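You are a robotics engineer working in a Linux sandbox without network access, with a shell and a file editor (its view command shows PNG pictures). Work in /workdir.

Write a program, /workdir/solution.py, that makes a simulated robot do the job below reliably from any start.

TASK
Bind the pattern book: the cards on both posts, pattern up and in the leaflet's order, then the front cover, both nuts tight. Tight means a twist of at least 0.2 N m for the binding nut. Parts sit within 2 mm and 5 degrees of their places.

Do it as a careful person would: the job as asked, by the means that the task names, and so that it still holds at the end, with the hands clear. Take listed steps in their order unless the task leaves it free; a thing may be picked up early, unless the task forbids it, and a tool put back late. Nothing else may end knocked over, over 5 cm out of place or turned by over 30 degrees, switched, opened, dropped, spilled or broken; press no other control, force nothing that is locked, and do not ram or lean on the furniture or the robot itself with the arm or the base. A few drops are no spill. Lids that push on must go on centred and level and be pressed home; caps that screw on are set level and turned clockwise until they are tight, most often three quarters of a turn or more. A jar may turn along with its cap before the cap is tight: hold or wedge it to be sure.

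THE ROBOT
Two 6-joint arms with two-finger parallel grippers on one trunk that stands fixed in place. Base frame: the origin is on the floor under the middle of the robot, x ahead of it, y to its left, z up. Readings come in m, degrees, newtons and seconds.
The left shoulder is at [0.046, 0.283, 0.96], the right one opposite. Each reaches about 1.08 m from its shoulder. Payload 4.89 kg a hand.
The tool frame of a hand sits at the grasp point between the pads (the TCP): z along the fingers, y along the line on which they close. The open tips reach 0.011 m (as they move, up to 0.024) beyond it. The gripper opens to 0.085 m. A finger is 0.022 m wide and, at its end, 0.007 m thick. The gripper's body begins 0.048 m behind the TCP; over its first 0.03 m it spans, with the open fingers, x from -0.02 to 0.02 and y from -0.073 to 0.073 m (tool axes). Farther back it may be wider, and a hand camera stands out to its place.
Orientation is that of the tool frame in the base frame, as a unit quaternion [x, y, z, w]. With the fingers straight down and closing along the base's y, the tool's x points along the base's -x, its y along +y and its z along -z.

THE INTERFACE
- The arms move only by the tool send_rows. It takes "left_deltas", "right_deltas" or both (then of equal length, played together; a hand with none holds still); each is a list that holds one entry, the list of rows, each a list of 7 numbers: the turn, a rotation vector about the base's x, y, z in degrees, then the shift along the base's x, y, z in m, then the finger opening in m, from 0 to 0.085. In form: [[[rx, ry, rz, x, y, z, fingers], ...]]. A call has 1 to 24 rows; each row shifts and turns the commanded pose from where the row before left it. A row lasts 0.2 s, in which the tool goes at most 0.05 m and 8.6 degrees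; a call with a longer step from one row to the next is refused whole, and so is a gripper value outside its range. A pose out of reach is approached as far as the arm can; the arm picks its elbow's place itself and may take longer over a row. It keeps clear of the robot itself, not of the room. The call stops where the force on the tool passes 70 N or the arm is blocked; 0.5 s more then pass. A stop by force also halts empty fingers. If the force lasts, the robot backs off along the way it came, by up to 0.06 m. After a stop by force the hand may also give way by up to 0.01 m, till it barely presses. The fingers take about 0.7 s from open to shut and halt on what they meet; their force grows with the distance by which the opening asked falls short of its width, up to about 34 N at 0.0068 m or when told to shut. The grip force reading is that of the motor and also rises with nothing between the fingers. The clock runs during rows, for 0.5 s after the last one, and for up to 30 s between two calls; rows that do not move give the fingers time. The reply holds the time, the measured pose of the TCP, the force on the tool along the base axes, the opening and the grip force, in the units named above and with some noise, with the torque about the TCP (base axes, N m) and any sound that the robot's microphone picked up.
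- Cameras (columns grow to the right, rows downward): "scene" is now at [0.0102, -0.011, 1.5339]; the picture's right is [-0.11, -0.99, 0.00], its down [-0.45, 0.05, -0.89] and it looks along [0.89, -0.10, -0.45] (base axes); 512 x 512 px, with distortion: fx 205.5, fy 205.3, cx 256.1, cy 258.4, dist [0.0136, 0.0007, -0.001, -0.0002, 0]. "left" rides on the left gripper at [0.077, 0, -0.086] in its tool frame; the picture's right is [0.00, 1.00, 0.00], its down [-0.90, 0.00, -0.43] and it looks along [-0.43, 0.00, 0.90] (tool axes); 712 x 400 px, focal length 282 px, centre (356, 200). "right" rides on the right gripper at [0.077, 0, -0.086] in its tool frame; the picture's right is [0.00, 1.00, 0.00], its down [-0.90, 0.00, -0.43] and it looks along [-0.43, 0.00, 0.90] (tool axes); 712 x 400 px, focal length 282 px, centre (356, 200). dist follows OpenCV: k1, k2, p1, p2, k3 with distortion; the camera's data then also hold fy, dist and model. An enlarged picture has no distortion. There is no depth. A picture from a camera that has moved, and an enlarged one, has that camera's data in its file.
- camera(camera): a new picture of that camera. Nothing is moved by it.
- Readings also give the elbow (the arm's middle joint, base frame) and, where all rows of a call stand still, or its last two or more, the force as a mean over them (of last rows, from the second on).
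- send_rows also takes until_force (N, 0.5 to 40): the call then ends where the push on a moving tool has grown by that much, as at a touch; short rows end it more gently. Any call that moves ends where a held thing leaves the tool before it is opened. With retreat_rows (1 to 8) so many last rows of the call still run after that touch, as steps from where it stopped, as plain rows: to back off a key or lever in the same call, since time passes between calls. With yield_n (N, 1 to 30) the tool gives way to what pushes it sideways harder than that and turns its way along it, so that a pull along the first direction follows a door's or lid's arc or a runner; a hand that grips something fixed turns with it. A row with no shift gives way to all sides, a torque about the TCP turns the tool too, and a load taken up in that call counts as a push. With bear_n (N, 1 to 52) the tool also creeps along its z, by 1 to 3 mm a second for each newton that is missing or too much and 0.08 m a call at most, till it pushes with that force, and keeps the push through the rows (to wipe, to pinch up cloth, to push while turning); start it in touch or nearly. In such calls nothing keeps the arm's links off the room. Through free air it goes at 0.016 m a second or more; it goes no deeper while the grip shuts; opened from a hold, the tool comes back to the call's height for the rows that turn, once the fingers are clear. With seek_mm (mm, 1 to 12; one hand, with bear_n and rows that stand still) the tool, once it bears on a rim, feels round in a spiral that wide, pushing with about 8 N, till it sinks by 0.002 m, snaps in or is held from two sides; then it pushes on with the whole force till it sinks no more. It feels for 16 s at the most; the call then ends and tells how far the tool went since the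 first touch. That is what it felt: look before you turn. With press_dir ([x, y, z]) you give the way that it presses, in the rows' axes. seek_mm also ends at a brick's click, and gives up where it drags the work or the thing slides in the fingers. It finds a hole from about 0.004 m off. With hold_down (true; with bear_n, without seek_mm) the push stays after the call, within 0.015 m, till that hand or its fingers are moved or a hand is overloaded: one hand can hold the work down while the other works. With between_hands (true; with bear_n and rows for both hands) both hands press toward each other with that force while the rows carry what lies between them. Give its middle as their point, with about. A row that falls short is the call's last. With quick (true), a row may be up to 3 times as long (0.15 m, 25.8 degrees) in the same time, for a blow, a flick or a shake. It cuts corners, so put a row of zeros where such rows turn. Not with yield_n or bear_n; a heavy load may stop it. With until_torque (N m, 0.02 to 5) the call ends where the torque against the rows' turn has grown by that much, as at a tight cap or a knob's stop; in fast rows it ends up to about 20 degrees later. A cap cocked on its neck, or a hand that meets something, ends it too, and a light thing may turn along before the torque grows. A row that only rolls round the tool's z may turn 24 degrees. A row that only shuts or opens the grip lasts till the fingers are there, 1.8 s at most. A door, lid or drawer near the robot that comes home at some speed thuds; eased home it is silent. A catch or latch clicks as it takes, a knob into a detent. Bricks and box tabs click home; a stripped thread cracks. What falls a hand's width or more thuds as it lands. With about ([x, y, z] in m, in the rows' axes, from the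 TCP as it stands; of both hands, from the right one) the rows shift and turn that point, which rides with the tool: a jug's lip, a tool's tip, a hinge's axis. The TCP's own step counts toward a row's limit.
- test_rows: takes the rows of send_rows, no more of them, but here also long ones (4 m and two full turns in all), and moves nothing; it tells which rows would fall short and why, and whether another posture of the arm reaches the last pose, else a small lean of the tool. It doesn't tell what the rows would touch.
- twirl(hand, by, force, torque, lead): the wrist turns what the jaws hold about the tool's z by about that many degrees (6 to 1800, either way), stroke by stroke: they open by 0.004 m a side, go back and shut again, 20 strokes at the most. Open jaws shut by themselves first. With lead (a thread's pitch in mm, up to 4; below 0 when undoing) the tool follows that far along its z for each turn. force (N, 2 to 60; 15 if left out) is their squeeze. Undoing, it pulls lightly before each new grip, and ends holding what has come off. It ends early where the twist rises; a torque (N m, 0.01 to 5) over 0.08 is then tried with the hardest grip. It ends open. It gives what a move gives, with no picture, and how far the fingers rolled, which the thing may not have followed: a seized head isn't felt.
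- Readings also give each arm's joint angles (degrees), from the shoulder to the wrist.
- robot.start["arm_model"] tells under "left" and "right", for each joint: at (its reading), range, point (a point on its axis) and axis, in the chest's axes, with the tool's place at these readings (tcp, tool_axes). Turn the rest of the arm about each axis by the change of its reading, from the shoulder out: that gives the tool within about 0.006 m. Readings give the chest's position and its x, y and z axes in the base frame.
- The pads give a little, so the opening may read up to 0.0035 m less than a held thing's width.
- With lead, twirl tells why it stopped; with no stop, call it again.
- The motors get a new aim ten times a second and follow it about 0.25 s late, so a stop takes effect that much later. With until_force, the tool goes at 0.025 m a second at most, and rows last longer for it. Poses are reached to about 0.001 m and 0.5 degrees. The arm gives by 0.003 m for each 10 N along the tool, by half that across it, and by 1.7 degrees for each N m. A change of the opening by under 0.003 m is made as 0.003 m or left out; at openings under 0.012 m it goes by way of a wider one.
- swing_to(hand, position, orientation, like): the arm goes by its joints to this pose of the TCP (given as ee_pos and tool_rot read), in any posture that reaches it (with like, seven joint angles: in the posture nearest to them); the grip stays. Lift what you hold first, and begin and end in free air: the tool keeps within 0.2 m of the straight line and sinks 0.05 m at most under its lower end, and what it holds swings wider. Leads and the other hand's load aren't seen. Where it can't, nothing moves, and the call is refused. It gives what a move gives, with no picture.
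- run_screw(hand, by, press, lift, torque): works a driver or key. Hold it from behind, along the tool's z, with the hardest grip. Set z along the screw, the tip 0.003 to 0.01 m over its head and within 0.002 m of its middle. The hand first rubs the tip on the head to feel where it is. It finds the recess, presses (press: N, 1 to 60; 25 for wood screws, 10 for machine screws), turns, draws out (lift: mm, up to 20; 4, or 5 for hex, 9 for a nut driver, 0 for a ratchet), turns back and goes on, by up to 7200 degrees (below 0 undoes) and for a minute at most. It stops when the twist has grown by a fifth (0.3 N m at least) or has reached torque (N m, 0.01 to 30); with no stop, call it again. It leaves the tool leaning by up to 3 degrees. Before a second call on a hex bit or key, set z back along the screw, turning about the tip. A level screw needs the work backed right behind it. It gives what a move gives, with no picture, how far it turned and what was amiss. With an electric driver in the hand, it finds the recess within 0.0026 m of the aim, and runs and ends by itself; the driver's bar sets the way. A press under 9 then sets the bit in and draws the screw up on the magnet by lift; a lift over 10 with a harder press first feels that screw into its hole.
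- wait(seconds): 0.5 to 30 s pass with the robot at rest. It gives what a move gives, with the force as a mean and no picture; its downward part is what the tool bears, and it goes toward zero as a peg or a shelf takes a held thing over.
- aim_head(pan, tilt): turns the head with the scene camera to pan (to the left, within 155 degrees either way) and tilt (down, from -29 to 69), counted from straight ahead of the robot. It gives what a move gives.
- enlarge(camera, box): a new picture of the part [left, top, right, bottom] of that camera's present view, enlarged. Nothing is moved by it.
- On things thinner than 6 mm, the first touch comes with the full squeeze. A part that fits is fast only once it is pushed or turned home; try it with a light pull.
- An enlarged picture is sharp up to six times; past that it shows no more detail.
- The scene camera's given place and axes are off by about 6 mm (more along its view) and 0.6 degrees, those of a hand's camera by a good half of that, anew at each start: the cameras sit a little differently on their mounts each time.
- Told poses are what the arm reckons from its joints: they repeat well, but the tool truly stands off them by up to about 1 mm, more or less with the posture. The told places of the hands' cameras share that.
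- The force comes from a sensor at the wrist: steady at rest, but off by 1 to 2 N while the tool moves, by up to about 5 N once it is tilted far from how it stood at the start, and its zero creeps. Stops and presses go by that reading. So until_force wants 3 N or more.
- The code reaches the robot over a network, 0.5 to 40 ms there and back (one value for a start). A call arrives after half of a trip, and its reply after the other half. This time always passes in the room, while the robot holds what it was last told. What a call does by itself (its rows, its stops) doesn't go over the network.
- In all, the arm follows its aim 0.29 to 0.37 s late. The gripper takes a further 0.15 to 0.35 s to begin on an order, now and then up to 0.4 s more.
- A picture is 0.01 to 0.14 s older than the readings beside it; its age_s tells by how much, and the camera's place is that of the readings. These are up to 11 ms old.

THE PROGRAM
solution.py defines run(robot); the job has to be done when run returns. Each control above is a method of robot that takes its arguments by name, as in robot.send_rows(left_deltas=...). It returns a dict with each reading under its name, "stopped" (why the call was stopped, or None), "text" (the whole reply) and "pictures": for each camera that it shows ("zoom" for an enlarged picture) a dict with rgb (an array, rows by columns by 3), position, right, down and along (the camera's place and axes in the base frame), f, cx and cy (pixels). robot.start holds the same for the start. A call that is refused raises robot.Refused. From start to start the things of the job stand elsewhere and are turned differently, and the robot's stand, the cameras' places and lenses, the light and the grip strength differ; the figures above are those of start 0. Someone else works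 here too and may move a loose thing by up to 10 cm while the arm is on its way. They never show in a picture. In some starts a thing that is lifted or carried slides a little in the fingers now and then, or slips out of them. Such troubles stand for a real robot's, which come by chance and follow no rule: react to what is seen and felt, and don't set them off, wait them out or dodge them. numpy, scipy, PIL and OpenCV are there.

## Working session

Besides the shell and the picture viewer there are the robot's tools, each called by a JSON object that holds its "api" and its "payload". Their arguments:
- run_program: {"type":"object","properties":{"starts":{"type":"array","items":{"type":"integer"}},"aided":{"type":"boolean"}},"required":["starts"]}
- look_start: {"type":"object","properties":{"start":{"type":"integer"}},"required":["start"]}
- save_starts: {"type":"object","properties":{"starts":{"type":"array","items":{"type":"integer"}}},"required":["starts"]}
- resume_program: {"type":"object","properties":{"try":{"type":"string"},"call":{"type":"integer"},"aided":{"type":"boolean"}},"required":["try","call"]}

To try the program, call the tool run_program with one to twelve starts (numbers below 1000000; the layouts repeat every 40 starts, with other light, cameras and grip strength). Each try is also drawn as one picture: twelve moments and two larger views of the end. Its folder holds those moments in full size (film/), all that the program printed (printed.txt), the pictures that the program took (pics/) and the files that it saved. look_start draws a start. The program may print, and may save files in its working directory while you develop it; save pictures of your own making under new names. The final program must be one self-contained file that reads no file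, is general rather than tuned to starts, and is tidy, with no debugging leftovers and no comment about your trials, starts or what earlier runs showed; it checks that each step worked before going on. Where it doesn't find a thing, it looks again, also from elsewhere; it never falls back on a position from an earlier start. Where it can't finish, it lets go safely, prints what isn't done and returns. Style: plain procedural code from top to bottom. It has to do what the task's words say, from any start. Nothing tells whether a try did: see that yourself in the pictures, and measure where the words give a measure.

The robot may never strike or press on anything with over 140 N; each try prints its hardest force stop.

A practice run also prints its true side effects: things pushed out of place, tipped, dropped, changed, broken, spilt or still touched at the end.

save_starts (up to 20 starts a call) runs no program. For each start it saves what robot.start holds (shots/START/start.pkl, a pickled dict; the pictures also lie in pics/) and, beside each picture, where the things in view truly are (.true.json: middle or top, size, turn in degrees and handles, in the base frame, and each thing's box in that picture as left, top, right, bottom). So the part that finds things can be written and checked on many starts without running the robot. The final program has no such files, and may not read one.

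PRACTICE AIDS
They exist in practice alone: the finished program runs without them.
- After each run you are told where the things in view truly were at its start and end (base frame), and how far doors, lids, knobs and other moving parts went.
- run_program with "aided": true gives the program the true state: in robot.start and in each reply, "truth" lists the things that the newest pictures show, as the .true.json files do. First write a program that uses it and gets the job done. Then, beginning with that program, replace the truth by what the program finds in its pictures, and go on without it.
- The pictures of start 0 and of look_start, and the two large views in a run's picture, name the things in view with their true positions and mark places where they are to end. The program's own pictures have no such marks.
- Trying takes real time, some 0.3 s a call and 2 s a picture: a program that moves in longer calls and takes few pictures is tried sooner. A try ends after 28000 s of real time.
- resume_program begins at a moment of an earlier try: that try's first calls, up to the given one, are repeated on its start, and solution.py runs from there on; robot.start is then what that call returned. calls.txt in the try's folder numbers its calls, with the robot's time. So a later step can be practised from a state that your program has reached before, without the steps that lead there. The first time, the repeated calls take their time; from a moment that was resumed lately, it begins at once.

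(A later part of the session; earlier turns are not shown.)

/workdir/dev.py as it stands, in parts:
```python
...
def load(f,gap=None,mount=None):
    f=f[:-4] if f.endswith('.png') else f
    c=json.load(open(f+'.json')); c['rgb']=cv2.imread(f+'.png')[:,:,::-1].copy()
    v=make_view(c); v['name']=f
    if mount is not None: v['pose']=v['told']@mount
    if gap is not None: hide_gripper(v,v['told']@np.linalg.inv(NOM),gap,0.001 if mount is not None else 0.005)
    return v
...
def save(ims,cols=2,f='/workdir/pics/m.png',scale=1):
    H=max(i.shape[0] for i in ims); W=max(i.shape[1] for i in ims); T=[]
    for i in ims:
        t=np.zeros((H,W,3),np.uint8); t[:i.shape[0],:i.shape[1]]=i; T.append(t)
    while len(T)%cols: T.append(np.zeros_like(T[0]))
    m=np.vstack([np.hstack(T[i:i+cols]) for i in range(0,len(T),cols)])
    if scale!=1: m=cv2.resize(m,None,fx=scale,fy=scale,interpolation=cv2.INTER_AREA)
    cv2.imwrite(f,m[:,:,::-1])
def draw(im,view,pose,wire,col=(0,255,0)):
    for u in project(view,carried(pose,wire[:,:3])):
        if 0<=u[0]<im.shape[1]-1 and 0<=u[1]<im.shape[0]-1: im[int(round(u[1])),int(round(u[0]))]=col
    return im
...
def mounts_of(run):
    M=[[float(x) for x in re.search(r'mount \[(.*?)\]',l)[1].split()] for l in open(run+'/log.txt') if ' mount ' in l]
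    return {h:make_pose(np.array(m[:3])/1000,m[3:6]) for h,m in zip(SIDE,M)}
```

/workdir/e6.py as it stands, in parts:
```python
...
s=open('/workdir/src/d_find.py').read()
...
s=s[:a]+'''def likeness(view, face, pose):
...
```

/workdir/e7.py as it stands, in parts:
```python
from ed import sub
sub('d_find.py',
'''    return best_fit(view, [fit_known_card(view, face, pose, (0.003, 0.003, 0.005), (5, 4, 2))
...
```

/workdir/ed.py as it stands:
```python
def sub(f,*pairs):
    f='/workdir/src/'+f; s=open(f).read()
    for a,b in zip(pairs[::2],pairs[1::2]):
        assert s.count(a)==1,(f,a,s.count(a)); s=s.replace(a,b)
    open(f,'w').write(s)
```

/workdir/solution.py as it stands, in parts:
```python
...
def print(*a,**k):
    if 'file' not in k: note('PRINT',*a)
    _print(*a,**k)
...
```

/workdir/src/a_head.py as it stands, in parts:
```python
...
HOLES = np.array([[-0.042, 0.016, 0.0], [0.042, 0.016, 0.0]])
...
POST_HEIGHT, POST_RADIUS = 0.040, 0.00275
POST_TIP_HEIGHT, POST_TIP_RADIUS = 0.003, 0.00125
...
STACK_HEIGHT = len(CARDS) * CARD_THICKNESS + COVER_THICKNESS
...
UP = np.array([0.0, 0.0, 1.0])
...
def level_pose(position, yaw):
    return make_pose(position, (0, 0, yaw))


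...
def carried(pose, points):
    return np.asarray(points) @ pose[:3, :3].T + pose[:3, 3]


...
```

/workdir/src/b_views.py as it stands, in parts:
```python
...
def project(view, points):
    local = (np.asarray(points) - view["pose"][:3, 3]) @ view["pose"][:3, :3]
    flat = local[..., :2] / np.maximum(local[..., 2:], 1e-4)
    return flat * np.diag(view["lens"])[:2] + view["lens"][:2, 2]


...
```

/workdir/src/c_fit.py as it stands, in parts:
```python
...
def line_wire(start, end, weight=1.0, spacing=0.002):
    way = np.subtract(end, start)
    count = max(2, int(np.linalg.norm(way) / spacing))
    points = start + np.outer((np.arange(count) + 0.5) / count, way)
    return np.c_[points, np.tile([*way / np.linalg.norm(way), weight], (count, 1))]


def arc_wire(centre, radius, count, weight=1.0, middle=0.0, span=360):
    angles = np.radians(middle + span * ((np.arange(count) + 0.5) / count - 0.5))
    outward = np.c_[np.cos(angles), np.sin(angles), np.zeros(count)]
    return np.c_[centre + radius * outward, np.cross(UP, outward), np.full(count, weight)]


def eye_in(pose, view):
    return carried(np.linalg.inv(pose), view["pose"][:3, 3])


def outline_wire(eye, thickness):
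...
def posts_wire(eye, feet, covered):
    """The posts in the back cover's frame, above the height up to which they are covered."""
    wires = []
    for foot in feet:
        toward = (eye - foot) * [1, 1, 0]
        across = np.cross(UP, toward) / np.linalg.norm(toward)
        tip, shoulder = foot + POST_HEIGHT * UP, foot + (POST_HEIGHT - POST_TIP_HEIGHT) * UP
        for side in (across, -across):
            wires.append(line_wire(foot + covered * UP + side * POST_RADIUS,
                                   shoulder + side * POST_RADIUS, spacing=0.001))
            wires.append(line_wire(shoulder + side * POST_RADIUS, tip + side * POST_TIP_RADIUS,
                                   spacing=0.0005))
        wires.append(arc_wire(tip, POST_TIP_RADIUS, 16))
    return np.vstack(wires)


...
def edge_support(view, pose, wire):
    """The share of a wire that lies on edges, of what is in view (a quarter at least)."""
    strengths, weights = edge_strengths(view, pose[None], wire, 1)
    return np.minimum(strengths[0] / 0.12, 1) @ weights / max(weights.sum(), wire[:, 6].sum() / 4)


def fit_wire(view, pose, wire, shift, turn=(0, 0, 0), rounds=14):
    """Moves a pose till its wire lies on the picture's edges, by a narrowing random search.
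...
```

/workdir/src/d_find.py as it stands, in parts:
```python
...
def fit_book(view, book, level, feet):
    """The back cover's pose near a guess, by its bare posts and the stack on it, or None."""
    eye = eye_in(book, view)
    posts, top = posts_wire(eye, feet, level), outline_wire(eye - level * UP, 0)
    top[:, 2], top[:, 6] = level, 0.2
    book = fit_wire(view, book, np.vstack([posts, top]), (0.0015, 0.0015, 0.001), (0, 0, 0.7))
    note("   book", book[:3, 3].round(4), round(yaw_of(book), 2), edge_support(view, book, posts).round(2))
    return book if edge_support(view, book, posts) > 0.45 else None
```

View /workdir/pics/m.png

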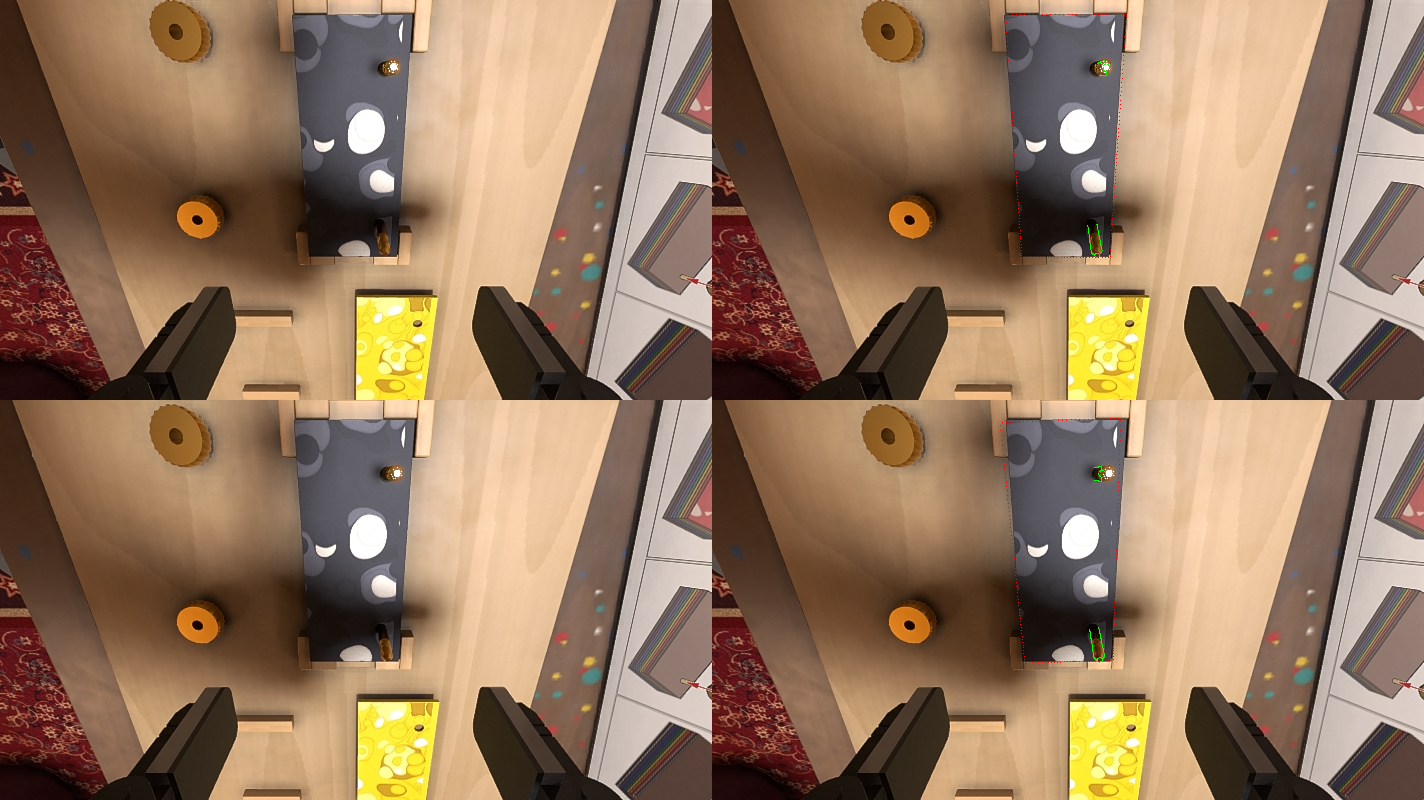

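```bash
cd /workdir && cat > mkbook.py <<'E'
import glob,re,pickle,os,numpy as np
D=[]
for run in sorted(glob.glob('runs/01[5-9]_*')+glob.glob('runs/02*')):
    if not os.path.exists(run+'/log.txt'): continue
    calls=[l.split() for l in open(run+'/calls.txt')]
    pc=[int(c[0]) for c in calls if c[-1] in('enlarge','camera')]
    pics=[p for p in sorted(glob.glob(run+'/pics/*.png'),key=lambda p:int(os.path.basename(p).split('_')[0])) if not os.path.basename(p).startswith('000')]
    if len(pics)!=len(pc): print(run,len(pics),len(pc)); 
    pic=dict(zip(pc,pics))
    L=open(run+'/log.txt').read().splitlines()
    backs=[(int(l.split()[0]),eval(re.search(r'back (\[.*\])',l)[1])) for l in L if 'aligned' in l and 'back [(' in l]
    hand='right'; names=[]; nut=0
    for l in L:
        w=l.split()
        if len(w)>3 and w[2]=='plan':
            if w[3]=='nut':
                hand=w[4]; nut=1
            else:
                nm=w[3]; hand=w[4] if nm!='front' else w[5]
                if nm not in names: names.append(nm)
        m=re.search(r'   book \[(.*?)\] (\S+) (\S+)',l)
        if m and int(w[0]) in pic and backs:
            n=int(w[0]); nb=min(backs,key=lambda b:abs(b[0]-n))[1][0]
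            if abs(nb[0][0]-backs[0][1][0][0][0])+abs(nb[0][1]-backs[0][1][0][0][1])>0.005: break
            level=0.025 if nut else 0.003*max(0,len(names)-1)
            D.append(dict(run=run,pic=pic[n],hand=hand if names else None,level=level,nut=nut,fit=[float(x) for x in m[1].split()],yaw=float(m[2]),sup=float(m[3]),true=nb[0],tyaw=nb[1],n=n))
pickle.dump(D,open('book.pkl','wb')); print(len(D))
for d in D:
    e=(np.array(d['fit'][:2])-d['true'][:2])*1000
    if abs(d['yaw']-d['tyaw'])>1.0 or np.abs(e).max()>1.7: print(d['pic'],d['hand'],d['level'],e.round(1),d['yaw'],d['tyaw'],d['sup'])
E
python3 mkbook.py; nproc
```

```text
417
runs/015_start43/pics/037_zoom.png None 0.0 [-1.3 -1.8] -90.12 -90.0 0.93
runs/015_start43/pics/372_zoom.png left 0.025 [-0.6  1.2] -89.89 -91.0 0.84
runs/015_start48/pics/296_zoom.png left 0.025 [-0.5  1.6] -88.92 -90.0 0.67
runs/015_start48/pics/395_zoom.png left 0.025 [-0.7  2. ] -90.29 -91.0 0.74
runs/015_start50/pics/063_zoom.png left 0.003 [ 1.7 -0.6] -91.3 -90.0 0.8
runs/015_start50/pics/214_zoom.png left 0.025 [ 0.7 -0.3] -91.02 -90.0 0.78
runs/017_start62/pics/218_zoom.png right 0.021 [-0.6  2. ] -89.84 -90.0 0.69
runs/017_start64/pics/167_zoom.png left 0.012 [0.  1.7] -89.86 -90.0 0.68
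runs/017_start64/pics/210_zoom.png left 0.018000000000000002 [-0.5  1.7] -89.98 -90.0 0.65
runs/017_start64/pics/224_zoom.png left 0.018000000000000002 [-0.3  2.1] -89.98 -90.0 0.58
runs/017_start65/pics/200_zoom.png left 0.015 [-0.5  0.7] -88.34 -90.0 0.72
runs/017_start68/pics/063_zoom.png left 0.003 [-1.2  2. ] -89.77 -90.0 0.8
runs/017_start68/pics/211_zoom.png left 0.015 [-1.8  0.7] -88.51 -90.0 0.66
runs/018_start74/pics/083_zoom.png left 0.003 [ 2.6 -0.5] -90.52 -90.0 0.43
runs/018_start76/pics/235_zoom.png left 0.015 [-1.3 -1. ] -88.39 -90.0 0.73
runs/018_start76/pics/257_zoom.png left 0.018000000000000002 [-2.1 -1.5] -88.16 -90.0 0.72
runs/019_start43/pics/152_zoom.png left 0.003 [-3.7 -1.1] -87.08 -90.0 0.53
runs/019_start51/pics/108_zoom.png left 0.003 [ 1.  -2.7] -89.39 -90.0 0.7
runs/019_start55/pics/300_zoom.png left 0.025 [-1.2  1.7] -90.54 -90.0 0.71
runs/019_start55/pics/317_zoom.png left 0.025 [-1.3  1.8] -90.67 -90.0 0.72
runs/019_start55/pics/427_zoom.png left 0.025 [-0.6  1.7] -90.2 -90.0 0.77
runs/019_start73/pics/082_zoom.png left 0.003 [-0.5  0.1] -87.91 -90.0 0.79
runs/019_start73/pics/139_zoom.png left 0.003 [-1.9 -0.1] -86.8 -90.0 0.82
runs/019_start73/pics/187_zoom.png left 0.003 [-1.3 -0.1] -87.04 -90.0 0.83
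runs/019_start73/pics/220_zoom.png left 0.003 [-1.   0.1] -87.56 -90.0 0.79
runs/019_start73/pics/243_zoom.png left 0.003 [-1.5  0.8] -88.0 -90.0 0.55
runs/019_start74/pics/176_zoom.png left 0.018000000000000002 [-1.6 -0.1] -88.71 -90.0 0.66
2
```

```bash
cd /workdir && cat > t15.py <<'E'
from dev import *
import pickle
D=[d for d in pickle.load(open('book.pkl','rb')) if d['hand']]
bad=[d for d in D if abs(d['yaw']-d['tyaw'])>1.2 and d['sup']>0.6][:8]
rng=np.random.default_rng(1)
sel=bad+[D[i] for i in rng.choice(len(D),16-len(bad))]
ims=[]
for d in sel:
    v=load(d['pic'],0.085,mounts_of(d['run'])[d['hand']])
    b=level_pose(d['fit'],d['yaw'])
    P=project(v,carried(b,HOLES+0.028*UP))
    for p in P[np.argsort(P[:,1])]:
        x,y=np.round(p).astype(int)
        im=cv2.copyMakeBorder(v['rgb'],30,30,30,30,cv2.BORDER_CONSTANT)[y+5:y+55,x+10:x+50]
        ims.append(cv2.resize(im,None,fx=4.4,fy=4.4,interpolation=cv2.INTER_CUBIC))
save(ims,8)
E
python3 t15.py
```

```text
(no output)
```

View /workdir/pics/m.png

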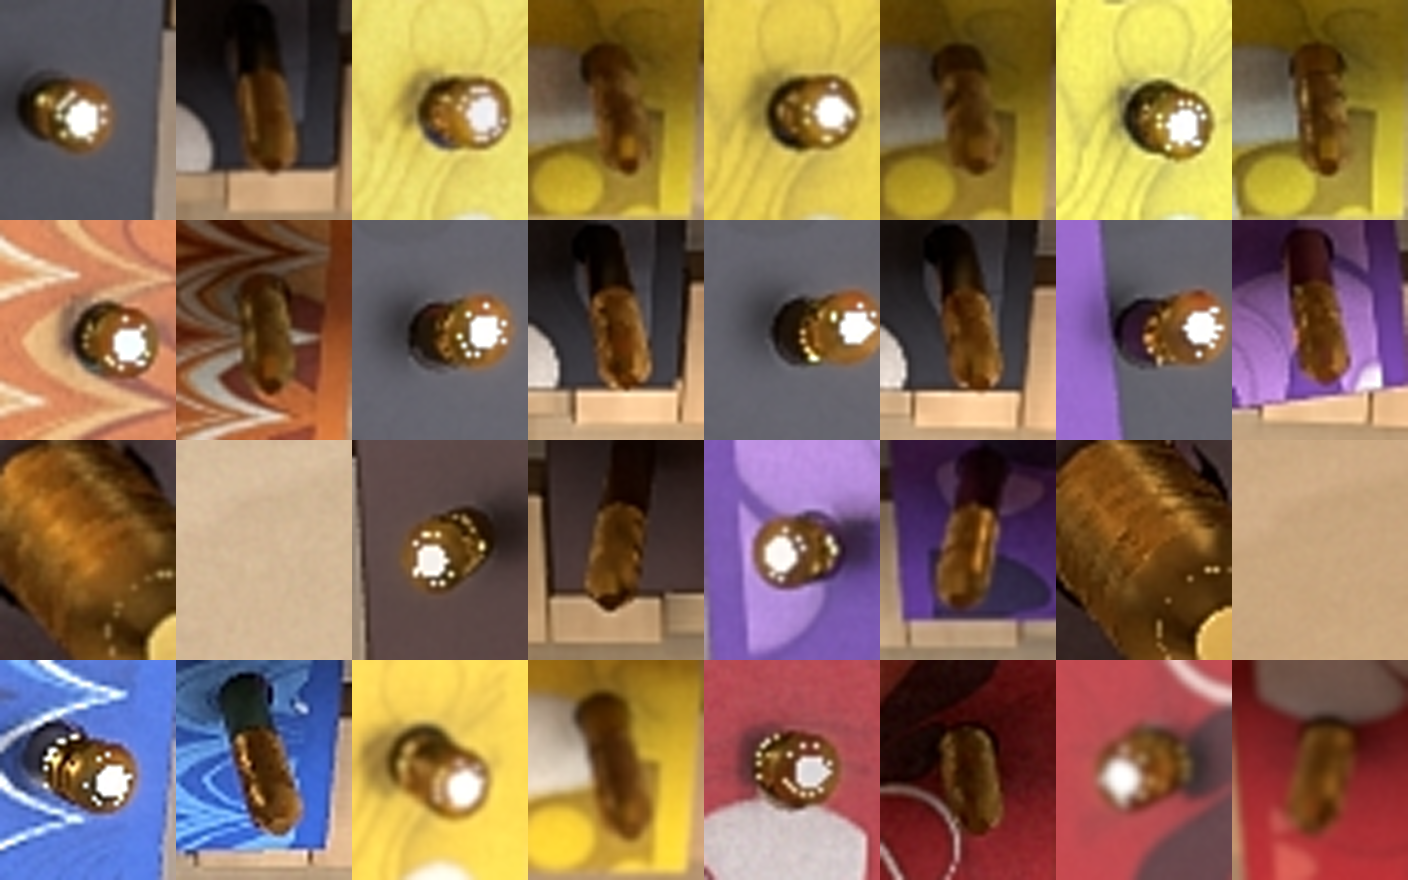

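```bash
cd /workdir && sed -i "s/D.append(dict(run=run,pic=pic\[n\]/D.append(dict(run=run,pic=pic[n-nut]/" mkbook.py && python3 mkbook.py | head -1 && cat > t16.py <<'E'
from dev import *
import pickle,sys,dev
from multiprocessing import Pool
dev.note=lambda *a:None
D=[d for d in pickle.load(open('book.pkl','rb')) if d['hand'] and d['sup']>0.45]
def posts2(eye,feet,covered,shoulder_w,fore,tipw=1):
    wires=[]
    for foot in feet:
        toward=(eye-foot)*[1,1,0]; across=np.cross(UP,toward)/np.linalg.norm(toward)
        tip,shoulder=foot+POST_HEIGHT*UP,foot+(POST_HEIGHT-POST_TIP_HEIGHT)*UP
        w=np.linalg.norm(toward)/np.linalg.norm(eye-shoulder)*fore if fore else 1
        for side in (across,-across):
            wires.append(line_wire(foot+covered*UP+side*POST_RADIUS,shoulder+side*POST_RADIUS,w,spacing=0.001))
            wires.append(line_wire(shoulder+side*POST_RADIUS,tip+side*POST_TIP_RADIUS,w,spacing=0.0005))
        wires.append(arc_wire(tip,POST_TIP_RADIUS,16,tipw))
        if shoulder_w:
            away=np.degrees(np.arctan2(-toward[1],-toward[0]))
            wires.append(arc_wire(shoulder,POST_RADIUS,18,shoulder_w,away,180))
    return np.vstack(wires)
def variant(sw,fore,ow,tipw=1):
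    def f(view,book,level,feet):
        eye=eye_in(book,view)
        posts,top=posts2(eye,feet,level,sw,fore,tipw),outline_wire(eye-level*UP,0)
        top[:,2],top[:,6]=level,ow
        return fit_wire(view,book,np.vstack([posts,top]),(0.0015,0.0015,0.001),(0,0,0.7))
    return f
V=eval(sys.argv[1])
def work(d):
    v=load(d['pic'],0.085,mounts_of(d['run'])[d['hand']])
    feet=HOLES
    if d['nut'] and sum(e['run']==d['run'] and e['nut'] and e['n']<d['n']-30 for e in D): feet=HOLES[1:]
    rng=np.random.default_rng(d['n']); out=[]
    T=level_pose([*d['true'][:2],0.765],d['tyaw'])
    G=[level_pose(T[:3,3]+rng.normal(0,[.001,.001,.0005]),d['tyaw']+y) for y in (-1.5,0,1.5)]
    for a in V:
        f=variant(*a); out.append([(carried(f(v,g,d['level'],feet),HOLES)-carried(T,HOLES))*1000 for g in G])
    return out
if __name__=='__main__':
    t=time.time()
    R=np.array(Pool(2).map(work,D))  # n, variant, guess, post, xyz
    pickle.dump((V,R),open('r16.pkl','wb'))
    for i,a in enumerate(V):
        e=np.linalg.norm(R[:,i,:,:,:2],axis=-1).max(-1)
        sp=np.linalg.norm(R[:,i,:,:,:2]-R[:,i,:,:,:2].mean(1,keepdims=True),axis=-1).max((1,2))
        yaw=np.abs(R[:,i,:,0,0]-R[:,i,:,1,0])/84*57.3
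        print(a,'err mean %.2f p95 %.2f p99 %.2f max %.2f >2: %d | spread>0.5: %d | yaw mean %.2f >1: %d'%(e.mean(),*np.percentile(e,[95,99,100]),(e>2).sum(),(sp>.5).sum(),yaw.mean(),(yaw>1).sum()), 'z %.2f %.2f'%(R[:,i,:,:,2].mean(),R[:,i,:,:,2].std()))
    print(len(D),time.time()-t)
E
OMP_NUM_THREADS=1 OPENBLAS_NUM_THREADS=1 python3 t16.py "[(0,0,.2),(0,2,.2),(1,2,.2),(0,0,.5),(1,2,.5)]"
```

```text
417
Still running in the background as job /tmp/bash_jobs.1000/793e6e27c187 (pid 5309).
```

```bash
cat /tmp/bash_jobs.1000/793e6e27c187/stdout /tmp/bash_jobs.1000/793e6e27c187/stderr
```

```text
417
(0, 0, 0.2) err mean 1.14 p95 2.19 p99 3.32 max 7.38 >2: 75 | spread>0.5: 50 | yaw mean 0.26 >1: 39 z -0.72 0.81
(0, 2, 0.2) err mean 1.07 p95 1.83 p99 2.45 max 4.81 >2: 35 | spread>0.5: 8 | yaw mean 0.20 >1: 7 z -0.77 0.75
(1, 2, 0.2) err mean 1.08 p95 1.91 p99 2.52 max 6.08 >2: 46 | spread>0.5: 11 | yaw mean 0.20 >1: 10 z -0.79 0.75
(0, 0, 0.5) err mean 1.09 p95 1.85 p99 2.56 max 6.59 >2: 41 | spread>0.5: 22 | yaw mean 0.21 >1: 6 z -0.71 0.77
(1, 2, 0.5) err mean 1.09 p95 1.86 p99 2.57 max 4.53 >2: 46 | spread>0.5: 5 | yaw mean 0.20 >1: 5 z -0.76 0.75
381 709.1254889965057
```

```bash
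cd /workdir && OMP_NUM_THREADS=1 OPENBLAS_NUM_THREADS=1 timeout 560 python3 t16.py "[(0,2,.35),(0,2,.35,.4),(0,2,.6)]"; cat > t17.py <<'E'
import pickle,numpy as np
np.set_printoptions(precision=1,suppress=True,linewidth=200)
D=[d for d in pickle.load(open('book.pkl','rb')) if d['hand'] and d['sup']>0.45]
V,R=pickle.load(open('r16.pkl','rb'))
for d,r in zip(D,R):
    x=r[0][:,:,:2]
    if np.linalg.norm(x,axis=-1).max()>2.2 or np.abs(x-x.mean(0)).max()>.4 or np.abs(x[:,0,0]-x[:,1,0]).max()>1.3: print(d['pic'][5:],d['hand'],round(d['level'],3),d['tyaw'],x.reshape(3,4).round(1).tolist())
E
python3 t17.py
```

```text
(0, 2, 0.35) err mean 1.08 p95 1.82 p99 2.49 max 5.62 >2: 39 | spread>0.5: 7 | yaw mean 0.20 >1: 4 z -0.74 0.76
(0, 2, 0.35, 0.4) err mean 1.11 p95 1.91 p99 2.53 max 5.43 >2: 46 | spread>0.5: 9 | yaw mean 0.21 >1: 4 z -0.62 0.76
(0, 2, 0.6) err mean 1.10 p95 1.87 p99 2.47 max 5.35 >2: 42 | spread>0.5: 6 | yaw mean 0.21 >1: 4 z -0.71 0.78
381 428.2005352973938
015_start42/pics/242_zoom.png left 0.025 -90.0 [[0.8, 0.5, -0.0, 0.5], [0.6, 0.5, 0.0, 0.5], [0.7, 0.6, 0.8, 0.6]]
015_start43/pics/371_zoom.png left 0.025 -91.0 [[-0.3, 1.1, 0.1, 1.1], [-0.3, 1.1, 0.1, 1.1], [-1.3, 1.5, 0.1, 1.5]]
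015_start48/pics/263_zoom.png left 0.025 -90.0 [[0.0, 1.4, 0.1, 1.4], [-1.4, 1.7, -0.1, 1.7], [-1.4, 1.7, -0.1, 1.7]]
015_start48/pics/295_zoom.png left 0.025 -90.0 [[0.3, 1.3, 0.2, 1.3], [-1.1, 1.8, -0.0, 1.8], [-1.2, 1.8, 0.0, 1.8]]
015_start48/pics/394_zoom.png left 0.025 -91.0 [[-1.9, 3.6, -1.6, 3.6], [-1.4, 2.8, -0.7, 2.7], [-2.0, 3.6, -1.4, 3.6]]
015_start57/pics/318_zoom.png left 0.025 -91.0 [[-1.8, 1.0, -1.3, 1.0], [-1.9, 1.2, -0.8, 1.2], [-1.9, 1.2, -0.8, 1.2]]
017_start68/pics/063_zoom.png left 0.003 -90.0 [[-1.6, 1.6, -1.0, 1.6], [-1.6, 1.6, -0.9, 1.6], [-1.6, 1.6, -0.9, 1.6]]
017_start68/pics/399_zoom.png right 0.025 -91.0 [[-0.5, 0.0, 0.5, 0.0], [-0.6, 0.0, 0.7, 0.0], [-0.6, 0.0, 0.7, -0.0]]
019_start43/pics/152_zoom.png left 0.003 -90.0 [[1.6, -5.4, 1.5, -5.4], [1.0, -1.2, 0.8, -1.2], [-0.4, -4.3, 1.8, -4.3]]
019_start51/pics/108_zoom.png left 0.003 -90.0 [[0.6, -2.5, 1.4, -2.5], [0.5, -2.4, 1.4, -2.4], [0.5, -2.4, 1.4, -2.4]]
019_start51/pics/493_zoom.png right 0.025 -91.0 [[-1.8, -0.8, -0.5, -0.8], [-1.8, -0.8, -0.5, -0.8], [-1.8, -0.8, -0.5, -0.8]]
019_start55/pics/299_zoom.png left 0.025 -90.0 [[-0.9, 1.5, -1.7, 1.5], [-0.9, 1.5, -1.7, 1.5], [-0.9, 1.5, -1.6, 1.5]]
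019_start55/pics/316_zoom.png left 0.025 -90.0 [[-0.9, 1.7, -1.8, 1.7], [-0.9, 1.7, -1.8, 1.7], [-1.0, 1.7, -1.8, 1.7]]
019_start73/pics/243_zoom.png left 0.003 -90.0 [[2.1, 0.3, 0.2, 0.3], [-3.0, 1.2, -0.1, 1.2], [-3.4, 1.2, -0.1, 1.2]]
```

```bash
cd /workdir && cat > e8.py <<'E'
from ed import sub
sub('c_fit.py','''    """The posts in the back cover's frame, above the height up to which they are covered."""
''','''    """The posts in the back cover's frame, above the height up to which they are covered.

    The sides of a post count for less the more it is seen end on."""
''','''        for side in (across, -across):
            wires.append(line_wire(foot + covered * UP + side * POST_RADIUS,
                                   shoulder + side * POST_RADIUS, spacing=0.001))
            wires.append(line_wire(shoulder + side * POST_RADIUS, tip + side * POST_TIP_RADIUS,
                                   spacing=0.0005))
''','''        weight = 2 * np.linalg.norm(toward) / np.linalg.norm(eye - shoulder)
        for side in (across, -across):
            wires.append(line_wire(foot + covered * UP + side * POST_RADIUS,
                                   shoulder + side * POST_RADIUS, weight, 0.001))
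            wires.append(line_wire(shoulder + side * POST_RADIUS, tip + side * POST_TIP_RADIUS,
                                   weight, 0.0005))
''')
sub('d_find.py','top[:, 2], top[:, 6] = level, 0.2','top[:, 2], top[:, 6] = level, 0.4',
'edge_support(view, book, posts).round(2))','edge_support(view, book, posts).round(2), edge_support(view, book, top).round(2))')
E
grep -q 'count for less' src/c_fit.py || python3 e8.py
cat > t18.py <<'E'
from dev import *
import pickle,dev
from multiprocessing import Pool
D=[d for d in pickle.load(open('book.pkl','rb'))]
def work(d):
    out=[]; dev.note=lambda *a: out.append(a)
    v=load(d['pic'],0.085,mounts_of(d['run'])[d['hand'] or ('right' if json.load(open(d['pic'][:-4]+'.json'))['position'][1]<d['true'][1] else 'left')])
    feet=HOLES
    if d['nut'] and sum(e['run']==d['run'] and e['nut'] and e['n']<d['n']-30 for e in D): feet=HOLES[1:]
    fit_book(v,level_pose([*d['true'][:2],0.765],d['tyaw']),d['level'],feet)
    return out[-1]
if __name__=='__main__':
    R=Pool(2).map(work,D)
    S=np.array([r[3:5] for r in R]); print(np.percentile(S,[0,1,2,5,25,50],axis=0).T)
    for d,r in zip(D,R):
        if r[3]<0.6 or r[4]<0.8: print(d['pic'][5:],d['hand'],round(d['level'],3),((r[1][:2]-d['true'][:2])*1000).round(1),r[2:])
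E
OMP_NUM_THREADS=1 OPENBLAS_NUM_THREADS=1 timeout 500 python3 t18.py | sed 's/np.float64//g'
for r in runs/015_* runs/017_* runs/019_*; do echo -n "$(basename $r):"; awk '/plan nut/{n=1} / lowered /{ if(n){ if($4<0.008) b++; else g++ } else { if($4=="True" && $5<0.009) cb++; else cg++ } } END{printf " c%d/%d n%d/%d; ",cb,cg,b,g}' $r/log.txt; done; echo; grep -B12 'slipped' runs/019_start45/log.txt | grep -v 'like\|   card\|match' | cut -c1-150
```

```text
[[0.24   0.5732 0.6032 0.66   0.77   0.82  ]
 [0.42   0.62   0.63   0.7    0.9    0.94  ]]
015_start46/pics/175_zoom.png left 0.018 [-1.6 -0.2] ((-90.13), (0.57), (0.95))
015_start50/pics/172_zoom.png left 0.018 [ 1.3 -1. ] ((-90.57), (0.59), (0.97))
017_start43/pics/259_zoom.png left 0.018 [ 0.3 -0.6] ((-90.04), (0.71), (0.68))
017_start62/pics/182_zoom.png left 0.018 [-0.3 -0.9] ((-90.08), (0.57), (0.95))
017_start62/pics/218_zoom.png right 0.021 [-0.7  1.8] ((-89.78), (0.73), (0.6))
017_start62/pics/243_zoom.png left 0.021 [-0.5 -0.9] ((-90.2), (0.85), (0.62))
017_start62/pics/255_zoom.png left 0.021 [-0.3 -1. ] ((-90.19), (0.77), (0.64))
017_start62/pics/267_zoom.png left 0.021 [-0.7 -1.1] ((-90.17), (0.81), (0.63))
017_start62/pics/278_zoom.png left 0.021 [-0.7 -0.9] ((-90.09), (0.82), (0.63))
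017_start62/pics/290_zoom.png left 0.021 [-0.9 -0.7] ((-90.15), (0.8), (0.62))
017_start62/pics/302_zoom.png left 0.021 [-0.7 -0.8] ((-90.08), (0.81), (0.63))
017_start62/pics/317_zoom.png left 0.021 [-0.6 -0.9] ((-90.21), (0.8), (0.63))
017_start62/pics/332_zoom.png left 0.021 [-0.7 -0.8] ((-90.25), (0.78), (0.63))
017_start62/pics/345_zoom.png left 0.021 [-0.5 -0.7] ((-89.99), (0.86), (0.62))
017_start62/pics/356_zoom.png left 0.021 [-1. -1.] ((-90.23), (0.73), (0.61))
017_start64/pics/224_zoom.png left 0.018 [-0.4  1.8] ((-89.88), (0.57), (0.96))
017_start64/pics/242_zoom.png left 0.018 [-0.3  1.1] ((-89.79), (0.59), (0.94))
017_start67/pics/122_zoom.png left 0.006 [-0.5  0.4] ((-89.98), (0.88), (0.72))
017_start67/pics/129_zoom.png left 0.006 [-0.6  0.3] ((-89.97), (0.89), (0.72))
017_start68/pics/081_zoom.png left 0.003 [-1.4  1.1] ((-89.54), (0.79), (0.79))
017_start68/pics/093_zoom.png left 0.003 [-0.6  1.4] ((-89.65), (0.82), (0.78))
018_start55/pics/223_zoom.png left 0.012 [-0.4  1.3] ((-90.1), (0.83), (0.72))
018_start55/pics/230_zoom.png left 0.012 [0.7 0.5] ((-90.12), (0.82), (0.74))
018_start55/pics/345_zoom.png left 0.021 [0.6 0.5] ((-90.05), (0.84), (0.65))
018_start55/pics/367_zoom.png left 0.021 [0.3 0.7] ((-89.95), (0.84), (0.63))
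018_start67/pics/180_zoom.png left 0.006 [0.3 0.4] ((-90.06), (0.86), (0.64))
018_start67/pics/187_zoom.png left 0.006 [0.4 0.1] ((-90.01), (0.87), (0.67))
018_start74/pics/083_zoom.png left 0.003 [-0.2  1.6] ((-89.54), (0.24), (0.78))
018_start75/pics/143_zoom.png left 0.009 [-0.2 -0.3] ((-90.1), (0.85), (0.71))
019_start43/pics/059_zoom.png left 0.0 [0.4 0.3] ((-90.19), (0.87), (0.69))
019_start43/pics/152_zoom.png left 0.003 [ 0.9 -1.1] ((-90.15), (0.39), (0.7))
019_start51/pics/108_zoom.png left 0.003 [ 1.  -2.6] ((-89.41), (0.75), (0.61))
019_start51/pics/157_zoom.png left 0.003 [ 0.3 -1.1] ((-89.79), (0.88), (0.7))
019_start51/pics/164_zoom.png left 0.003 [ 0.3 -0.8] ((-89.87), (0.86), (0.7))
019_start51/pics/201_zoom.png right 0.006 [-1.3 -0.6] ((-90.13), (0.86), (0.7))
019_start51/pics/348_zoom.png left 0.025 [ 0.1 -1.2] ((-89.33), (0.8), (0.79))
019_start73/pics/187_zoom.png left 0.003 [0.3 1.2] ((-89.65), (0.88), (0.66))
019_start73/pics/243_zoom.png left 0.003 [-1.5  0.6] ((-87.98), (0.6), (0.42))
015_start42: c0/8 n0/2; 015_start43: c0/8 n0/2; 015_start44: c0/8 n0/2; 015_start46: c0/8 n1/2; 015_start47: c0/8 n0/2; 015_start48: c0/8 n3/2; 015_start49: c0/8 n0/2; 015_start50: c0/8 n0/2; 015_start53: c0/8 n0/2; 015_start54: c0/8 n0/2; 015_start55: c0/5 n0/0; 015_start57: c0/8 n0/2; 017_start43: c0/4 n0/0; 017_start55: c0/3 n0/0; 017_start62: c0/7 n0/0; 017_start64: c0/8 n0/2; 017_start65: c0/8 n0/2; 017_start67: c0/7 n0/0; 017_start68: c0/8 n0/2; 017_start72: c1/6 n0/2; 019_start43: c0/2 n0/0; 019_start45: c1/6 n0/2; 019_start51: c0/8 n0/2; 019_start52: c0/5 n0/0; 019_start55: c0/7 n0/2; 019_start62: c0/8 n0/2; 019_start73: c10/3 n0/0; 019_start74: c0/7 n0/2; 
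 140  197.6 PRINT yellow: the left arm was stopped: injected drop
 141  198.8 plan yellow left seat (0, 0) [0.    0.    0.011] 0
 143  200.7    book [0.8004 0.1299 0.7647] -89.67 0.79
 145  202.7 TRUE yellow yellow err [-0.6 -0.2  0.8] yaw 0.0 tilt 0.5/0 height 0.763
 149  208.6 gripped 0.0556 18.3 [-0.5, 0.3, 0.0]
 152  211.8 TRUE held yellow err [-1.1 -0.6  0. ] yaw -0.0 tilt 0.3/0 slid [-0.   0.8 -0.9] [-0.4 -0.1 -0. ]
 156  216.4 TRUE aligned yellow [0.801, 0.13, 0.81] -89.0 0 back [([0.801, 0.13, 0.783], -90.0)]
 160  219.6 INJECTED at [0.801 0.13  0.813] [('green ', [0.801, 0.131, 0.775], -90.0, 0), ('yellow', [0.801, 0.131, 0.778], -90.0, 0)]
 160  219.6 lowered True 0.0084 [-1.1, 0.4, 0.2]
 161  220.8 PRINT yellow: the thing slipped out of the fingers
```

```bash
cd /workdir && cat > t19.py <<'E'
from dev import *
import pickle,dev
dev.note=lambda *a:None
D=[d for d in pickle.load(open('book.pkl','rb')) if d['nut']]
E=[];ims=[]
for d in D:
    pics=sorted(glob.glob(d['run']+'/pics/*.png')); close=pics[pics.index(d['pic'])+1]
    M=mounts_of(d['run'])[d['hand']]
    v=load(d['pic'],0.085,M); c=load(close,0.085,M)
    T=level_pose([*d['true'][:2],0.765],-90)
    k=int(np.argmin(np.linalg.norm(project(c,carried(T,HOLES+0.04*UP))-[356,200],axis=1))); foot=HOLES[k]
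    g=level_pose(T[:3,3]+np.random.default_rng(d['n']).normal(0,.0007,3),-90)
    b=fit_book(v,g,STACK_HEIGHT,HOLES[k:]); b=g if b is None else b
    wire=posts_wire(eye_in(b,c),[foot],STACK_HEIGHT)
    p=fit_wire(c,b,wire,(0.0012,0.0012,0.0007))
    e1=(carried(b,foot)-carried(T,foot))*1000; e2=(carried(p,foot)-carried(T,foot))*1000
    E.append([e1,e2]); s=edge_support(c,p,wire)
    if max(np.linalg.norm(e1[:2]),np.linalg.norm(e2[:2]))>1.6 or s<.6 or np.linalg.norm((e1-e2)[:2])>.7:
        print(d['pic'][5:],d['hand'],k,e1.round(1),e2.round(1),s.round(2))
        im=c['rgb'].copy(); draw(im,c,b,wire,(255,0,0)); draw(im,c,p,wire); ims.append(im[80:320,236:476])
E=np.array(E); n=np.linalg.norm(E[:,:,:2],axis=2); print(len(E),n.mean(0),n.max(0),E[:,:,2].mean(0),E[:,:,2].std(0))
save(ims[:15],5)
E
OMP_NUM_THREADS=1 timeout 500 python3 t19.py
```

```text
015_start44/pics/216_zoom.png left 0 [-0.2  0.3 -0.8] [-1.  -0.1  1. ] 0.81
015_start44/pics/316_zoom.png left 1 [-1.5  0.3 -1. ] [-2.8  1.8 -0.2] 0.65
015_start47/pics/224_zoom.png left 0 [ 0.7  0.2 -1.2] [-0.1  0.1  0.6] 0.72
015_start47/pics/331_zoom.png right 1 [-1.  -0.9  0.3] [-1.6 -1.   1.9] 0.85
015_start48/pics/263_zoom.png left 0 [-1.3  1.7 -1. ] [-0.4  1.   0.5] 0.88
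015_start48/pics/295_zoom.png left 0 [-1.1  1.8 -1. ] [-0.   1.2  0.5] 0.86
015_start48/pics/394_zoom.png left 1 [-1.   1.9 -1.3] [ 0.2  1.5 -1.3] 0.87
015_start49/pics/312_zoom.png left 1 [-1.  -0.5 -1.8] [-1.5  0.4 -2. ] 0.65
015_start50/pics/213_zoom.png left 0 [ 1.4 -0.4 -1. ] [ 1.4 -0.8  0.3] 0.78
015_start50/pics/308_zoom.png left 1 [ 0.4 -1.1 -0.9] [-0.7  0.5 -0.6] 0.6
015_start53/pics/219_zoom.png left 0 [ 0.4  0.  -1.5] [ 1.4 -0.2 -2.2] 0.71
015_start53/pics/325_zoom.png right 1 [-0.9 -0.2 -0.4] [-1.9 -0.2  1. ] 0.89
015_start54/pics/345_zoom.png right 1 [-0.   0.5 -0.1] [-1.3  0.5  1.5] 0.8
015_start57/pics/219_zoom.png left 0 [-0.4  0.5 -0.4] [-1.5  0.2  1.4] 0.81
015_start57/pics/318_zoom.png left 1 [-2.   0.7 -1. ] [-1.5  1.8  1.1] 0.68
017_start64/pics/283_zoom.png left 0 [-1.6  0.5 -0.9] [-1.4  0.6  0.1] 0.72
017_start64/pics/300_zoom.png left 0 [-1.6  0.7 -0.2] [-1.1  0.7  0.7] 0.7
017_start64/pics/402_zoom.png left 1 [-1.4  1.  -0.6] [-2.3  3.  -0.3] 0.68
017_start65/pics/277_zoom.png left 0 [-0.1  1.  -1.5] [-1.2  0.6  0.8] 0.8
017_start68/pics/274_zoom.png left 0 [-1.1  1.  -0.9] [-1.6  0.8  1. ] 0.77
017_start68/pics/292_zoom.png left 0 [-1.1  1.2 -1. ] [-1.6  1.   0.9] 0.81
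017_start72/pics/359_zoom.png left 1 [-0.8 -1.  -1.3] [-2.2  0.6 -1.2] 0.68
017_start72/pics/377_zoom.png left 1 [-0.7 -0.7 -1.4] [-2.3  0.7 -0.8] 0.66
018_start67/pics/456_zoom.png left 1 [-0.8  0.3 -1.2] [-2.6  2.1 -1.1] 0.67
018_start75/pics/268_zoom.png left 0 [-0.2  0.2 -1. ] [-1.  -0.4  0.7] 0.78
018_start76/pics/318_zoom.png left 0 [ 1.  -1.1 -2.1] [ 0.2 -1.4 -0.4] 0.82
018_start76/pics/335_zoom.png left 0 [ 1.  -1.1 -2.2] [ 0.3 -1.5 -0.6] 0.81
018_start76/pics/456_zoom.png right 1 [-0.8 -0.1  0.3] [-1.5 -0.1  1.6] 0.82
019_start45/pics/333_zoom.png left 0 [-1.4  0.  -0.8] [-1.6 -0.4  0.8] 0.67
019_start45/pics/435_zoom.png left 1 [-0.8 -0.5 -0.3] [-1.4  0.1  1.8] 0.8
019_start51/pics/493_zoom.png right 1 [-1.2 -1.1  0.3] [-2.9 -1.   2. ] 0.83
019_start55/pics/299_zoom.png left 0 [-0.9  1.5 -1.8] [ 0.4  0.9 -2.3] 0.54
019_start55/pics/316_zoom.png left 0 [-1.   1.7 -2.2] [-0.6  1.5 -2. ] 0.69
019_start55/pics/426_zoom.png left 1 [-0.8  1.5 -1.7] [ 0.   1.7 -0.2] 0.82
019_start62/pics/223_zoom.png left 0 [ 0.7 -0.9 -1.7] [-0.2 -1.1 -0.4] 0.79
019_start62/pics/332_zoom.png left 1 [-0.4 -1.2 -2. ] [ 0.4 -1.4 -0.9] 0.55
54 [1.2004 1.4714] [2.1522 3.7308] [-1.1384 -0.1281] [0.7415 1.2796]
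```

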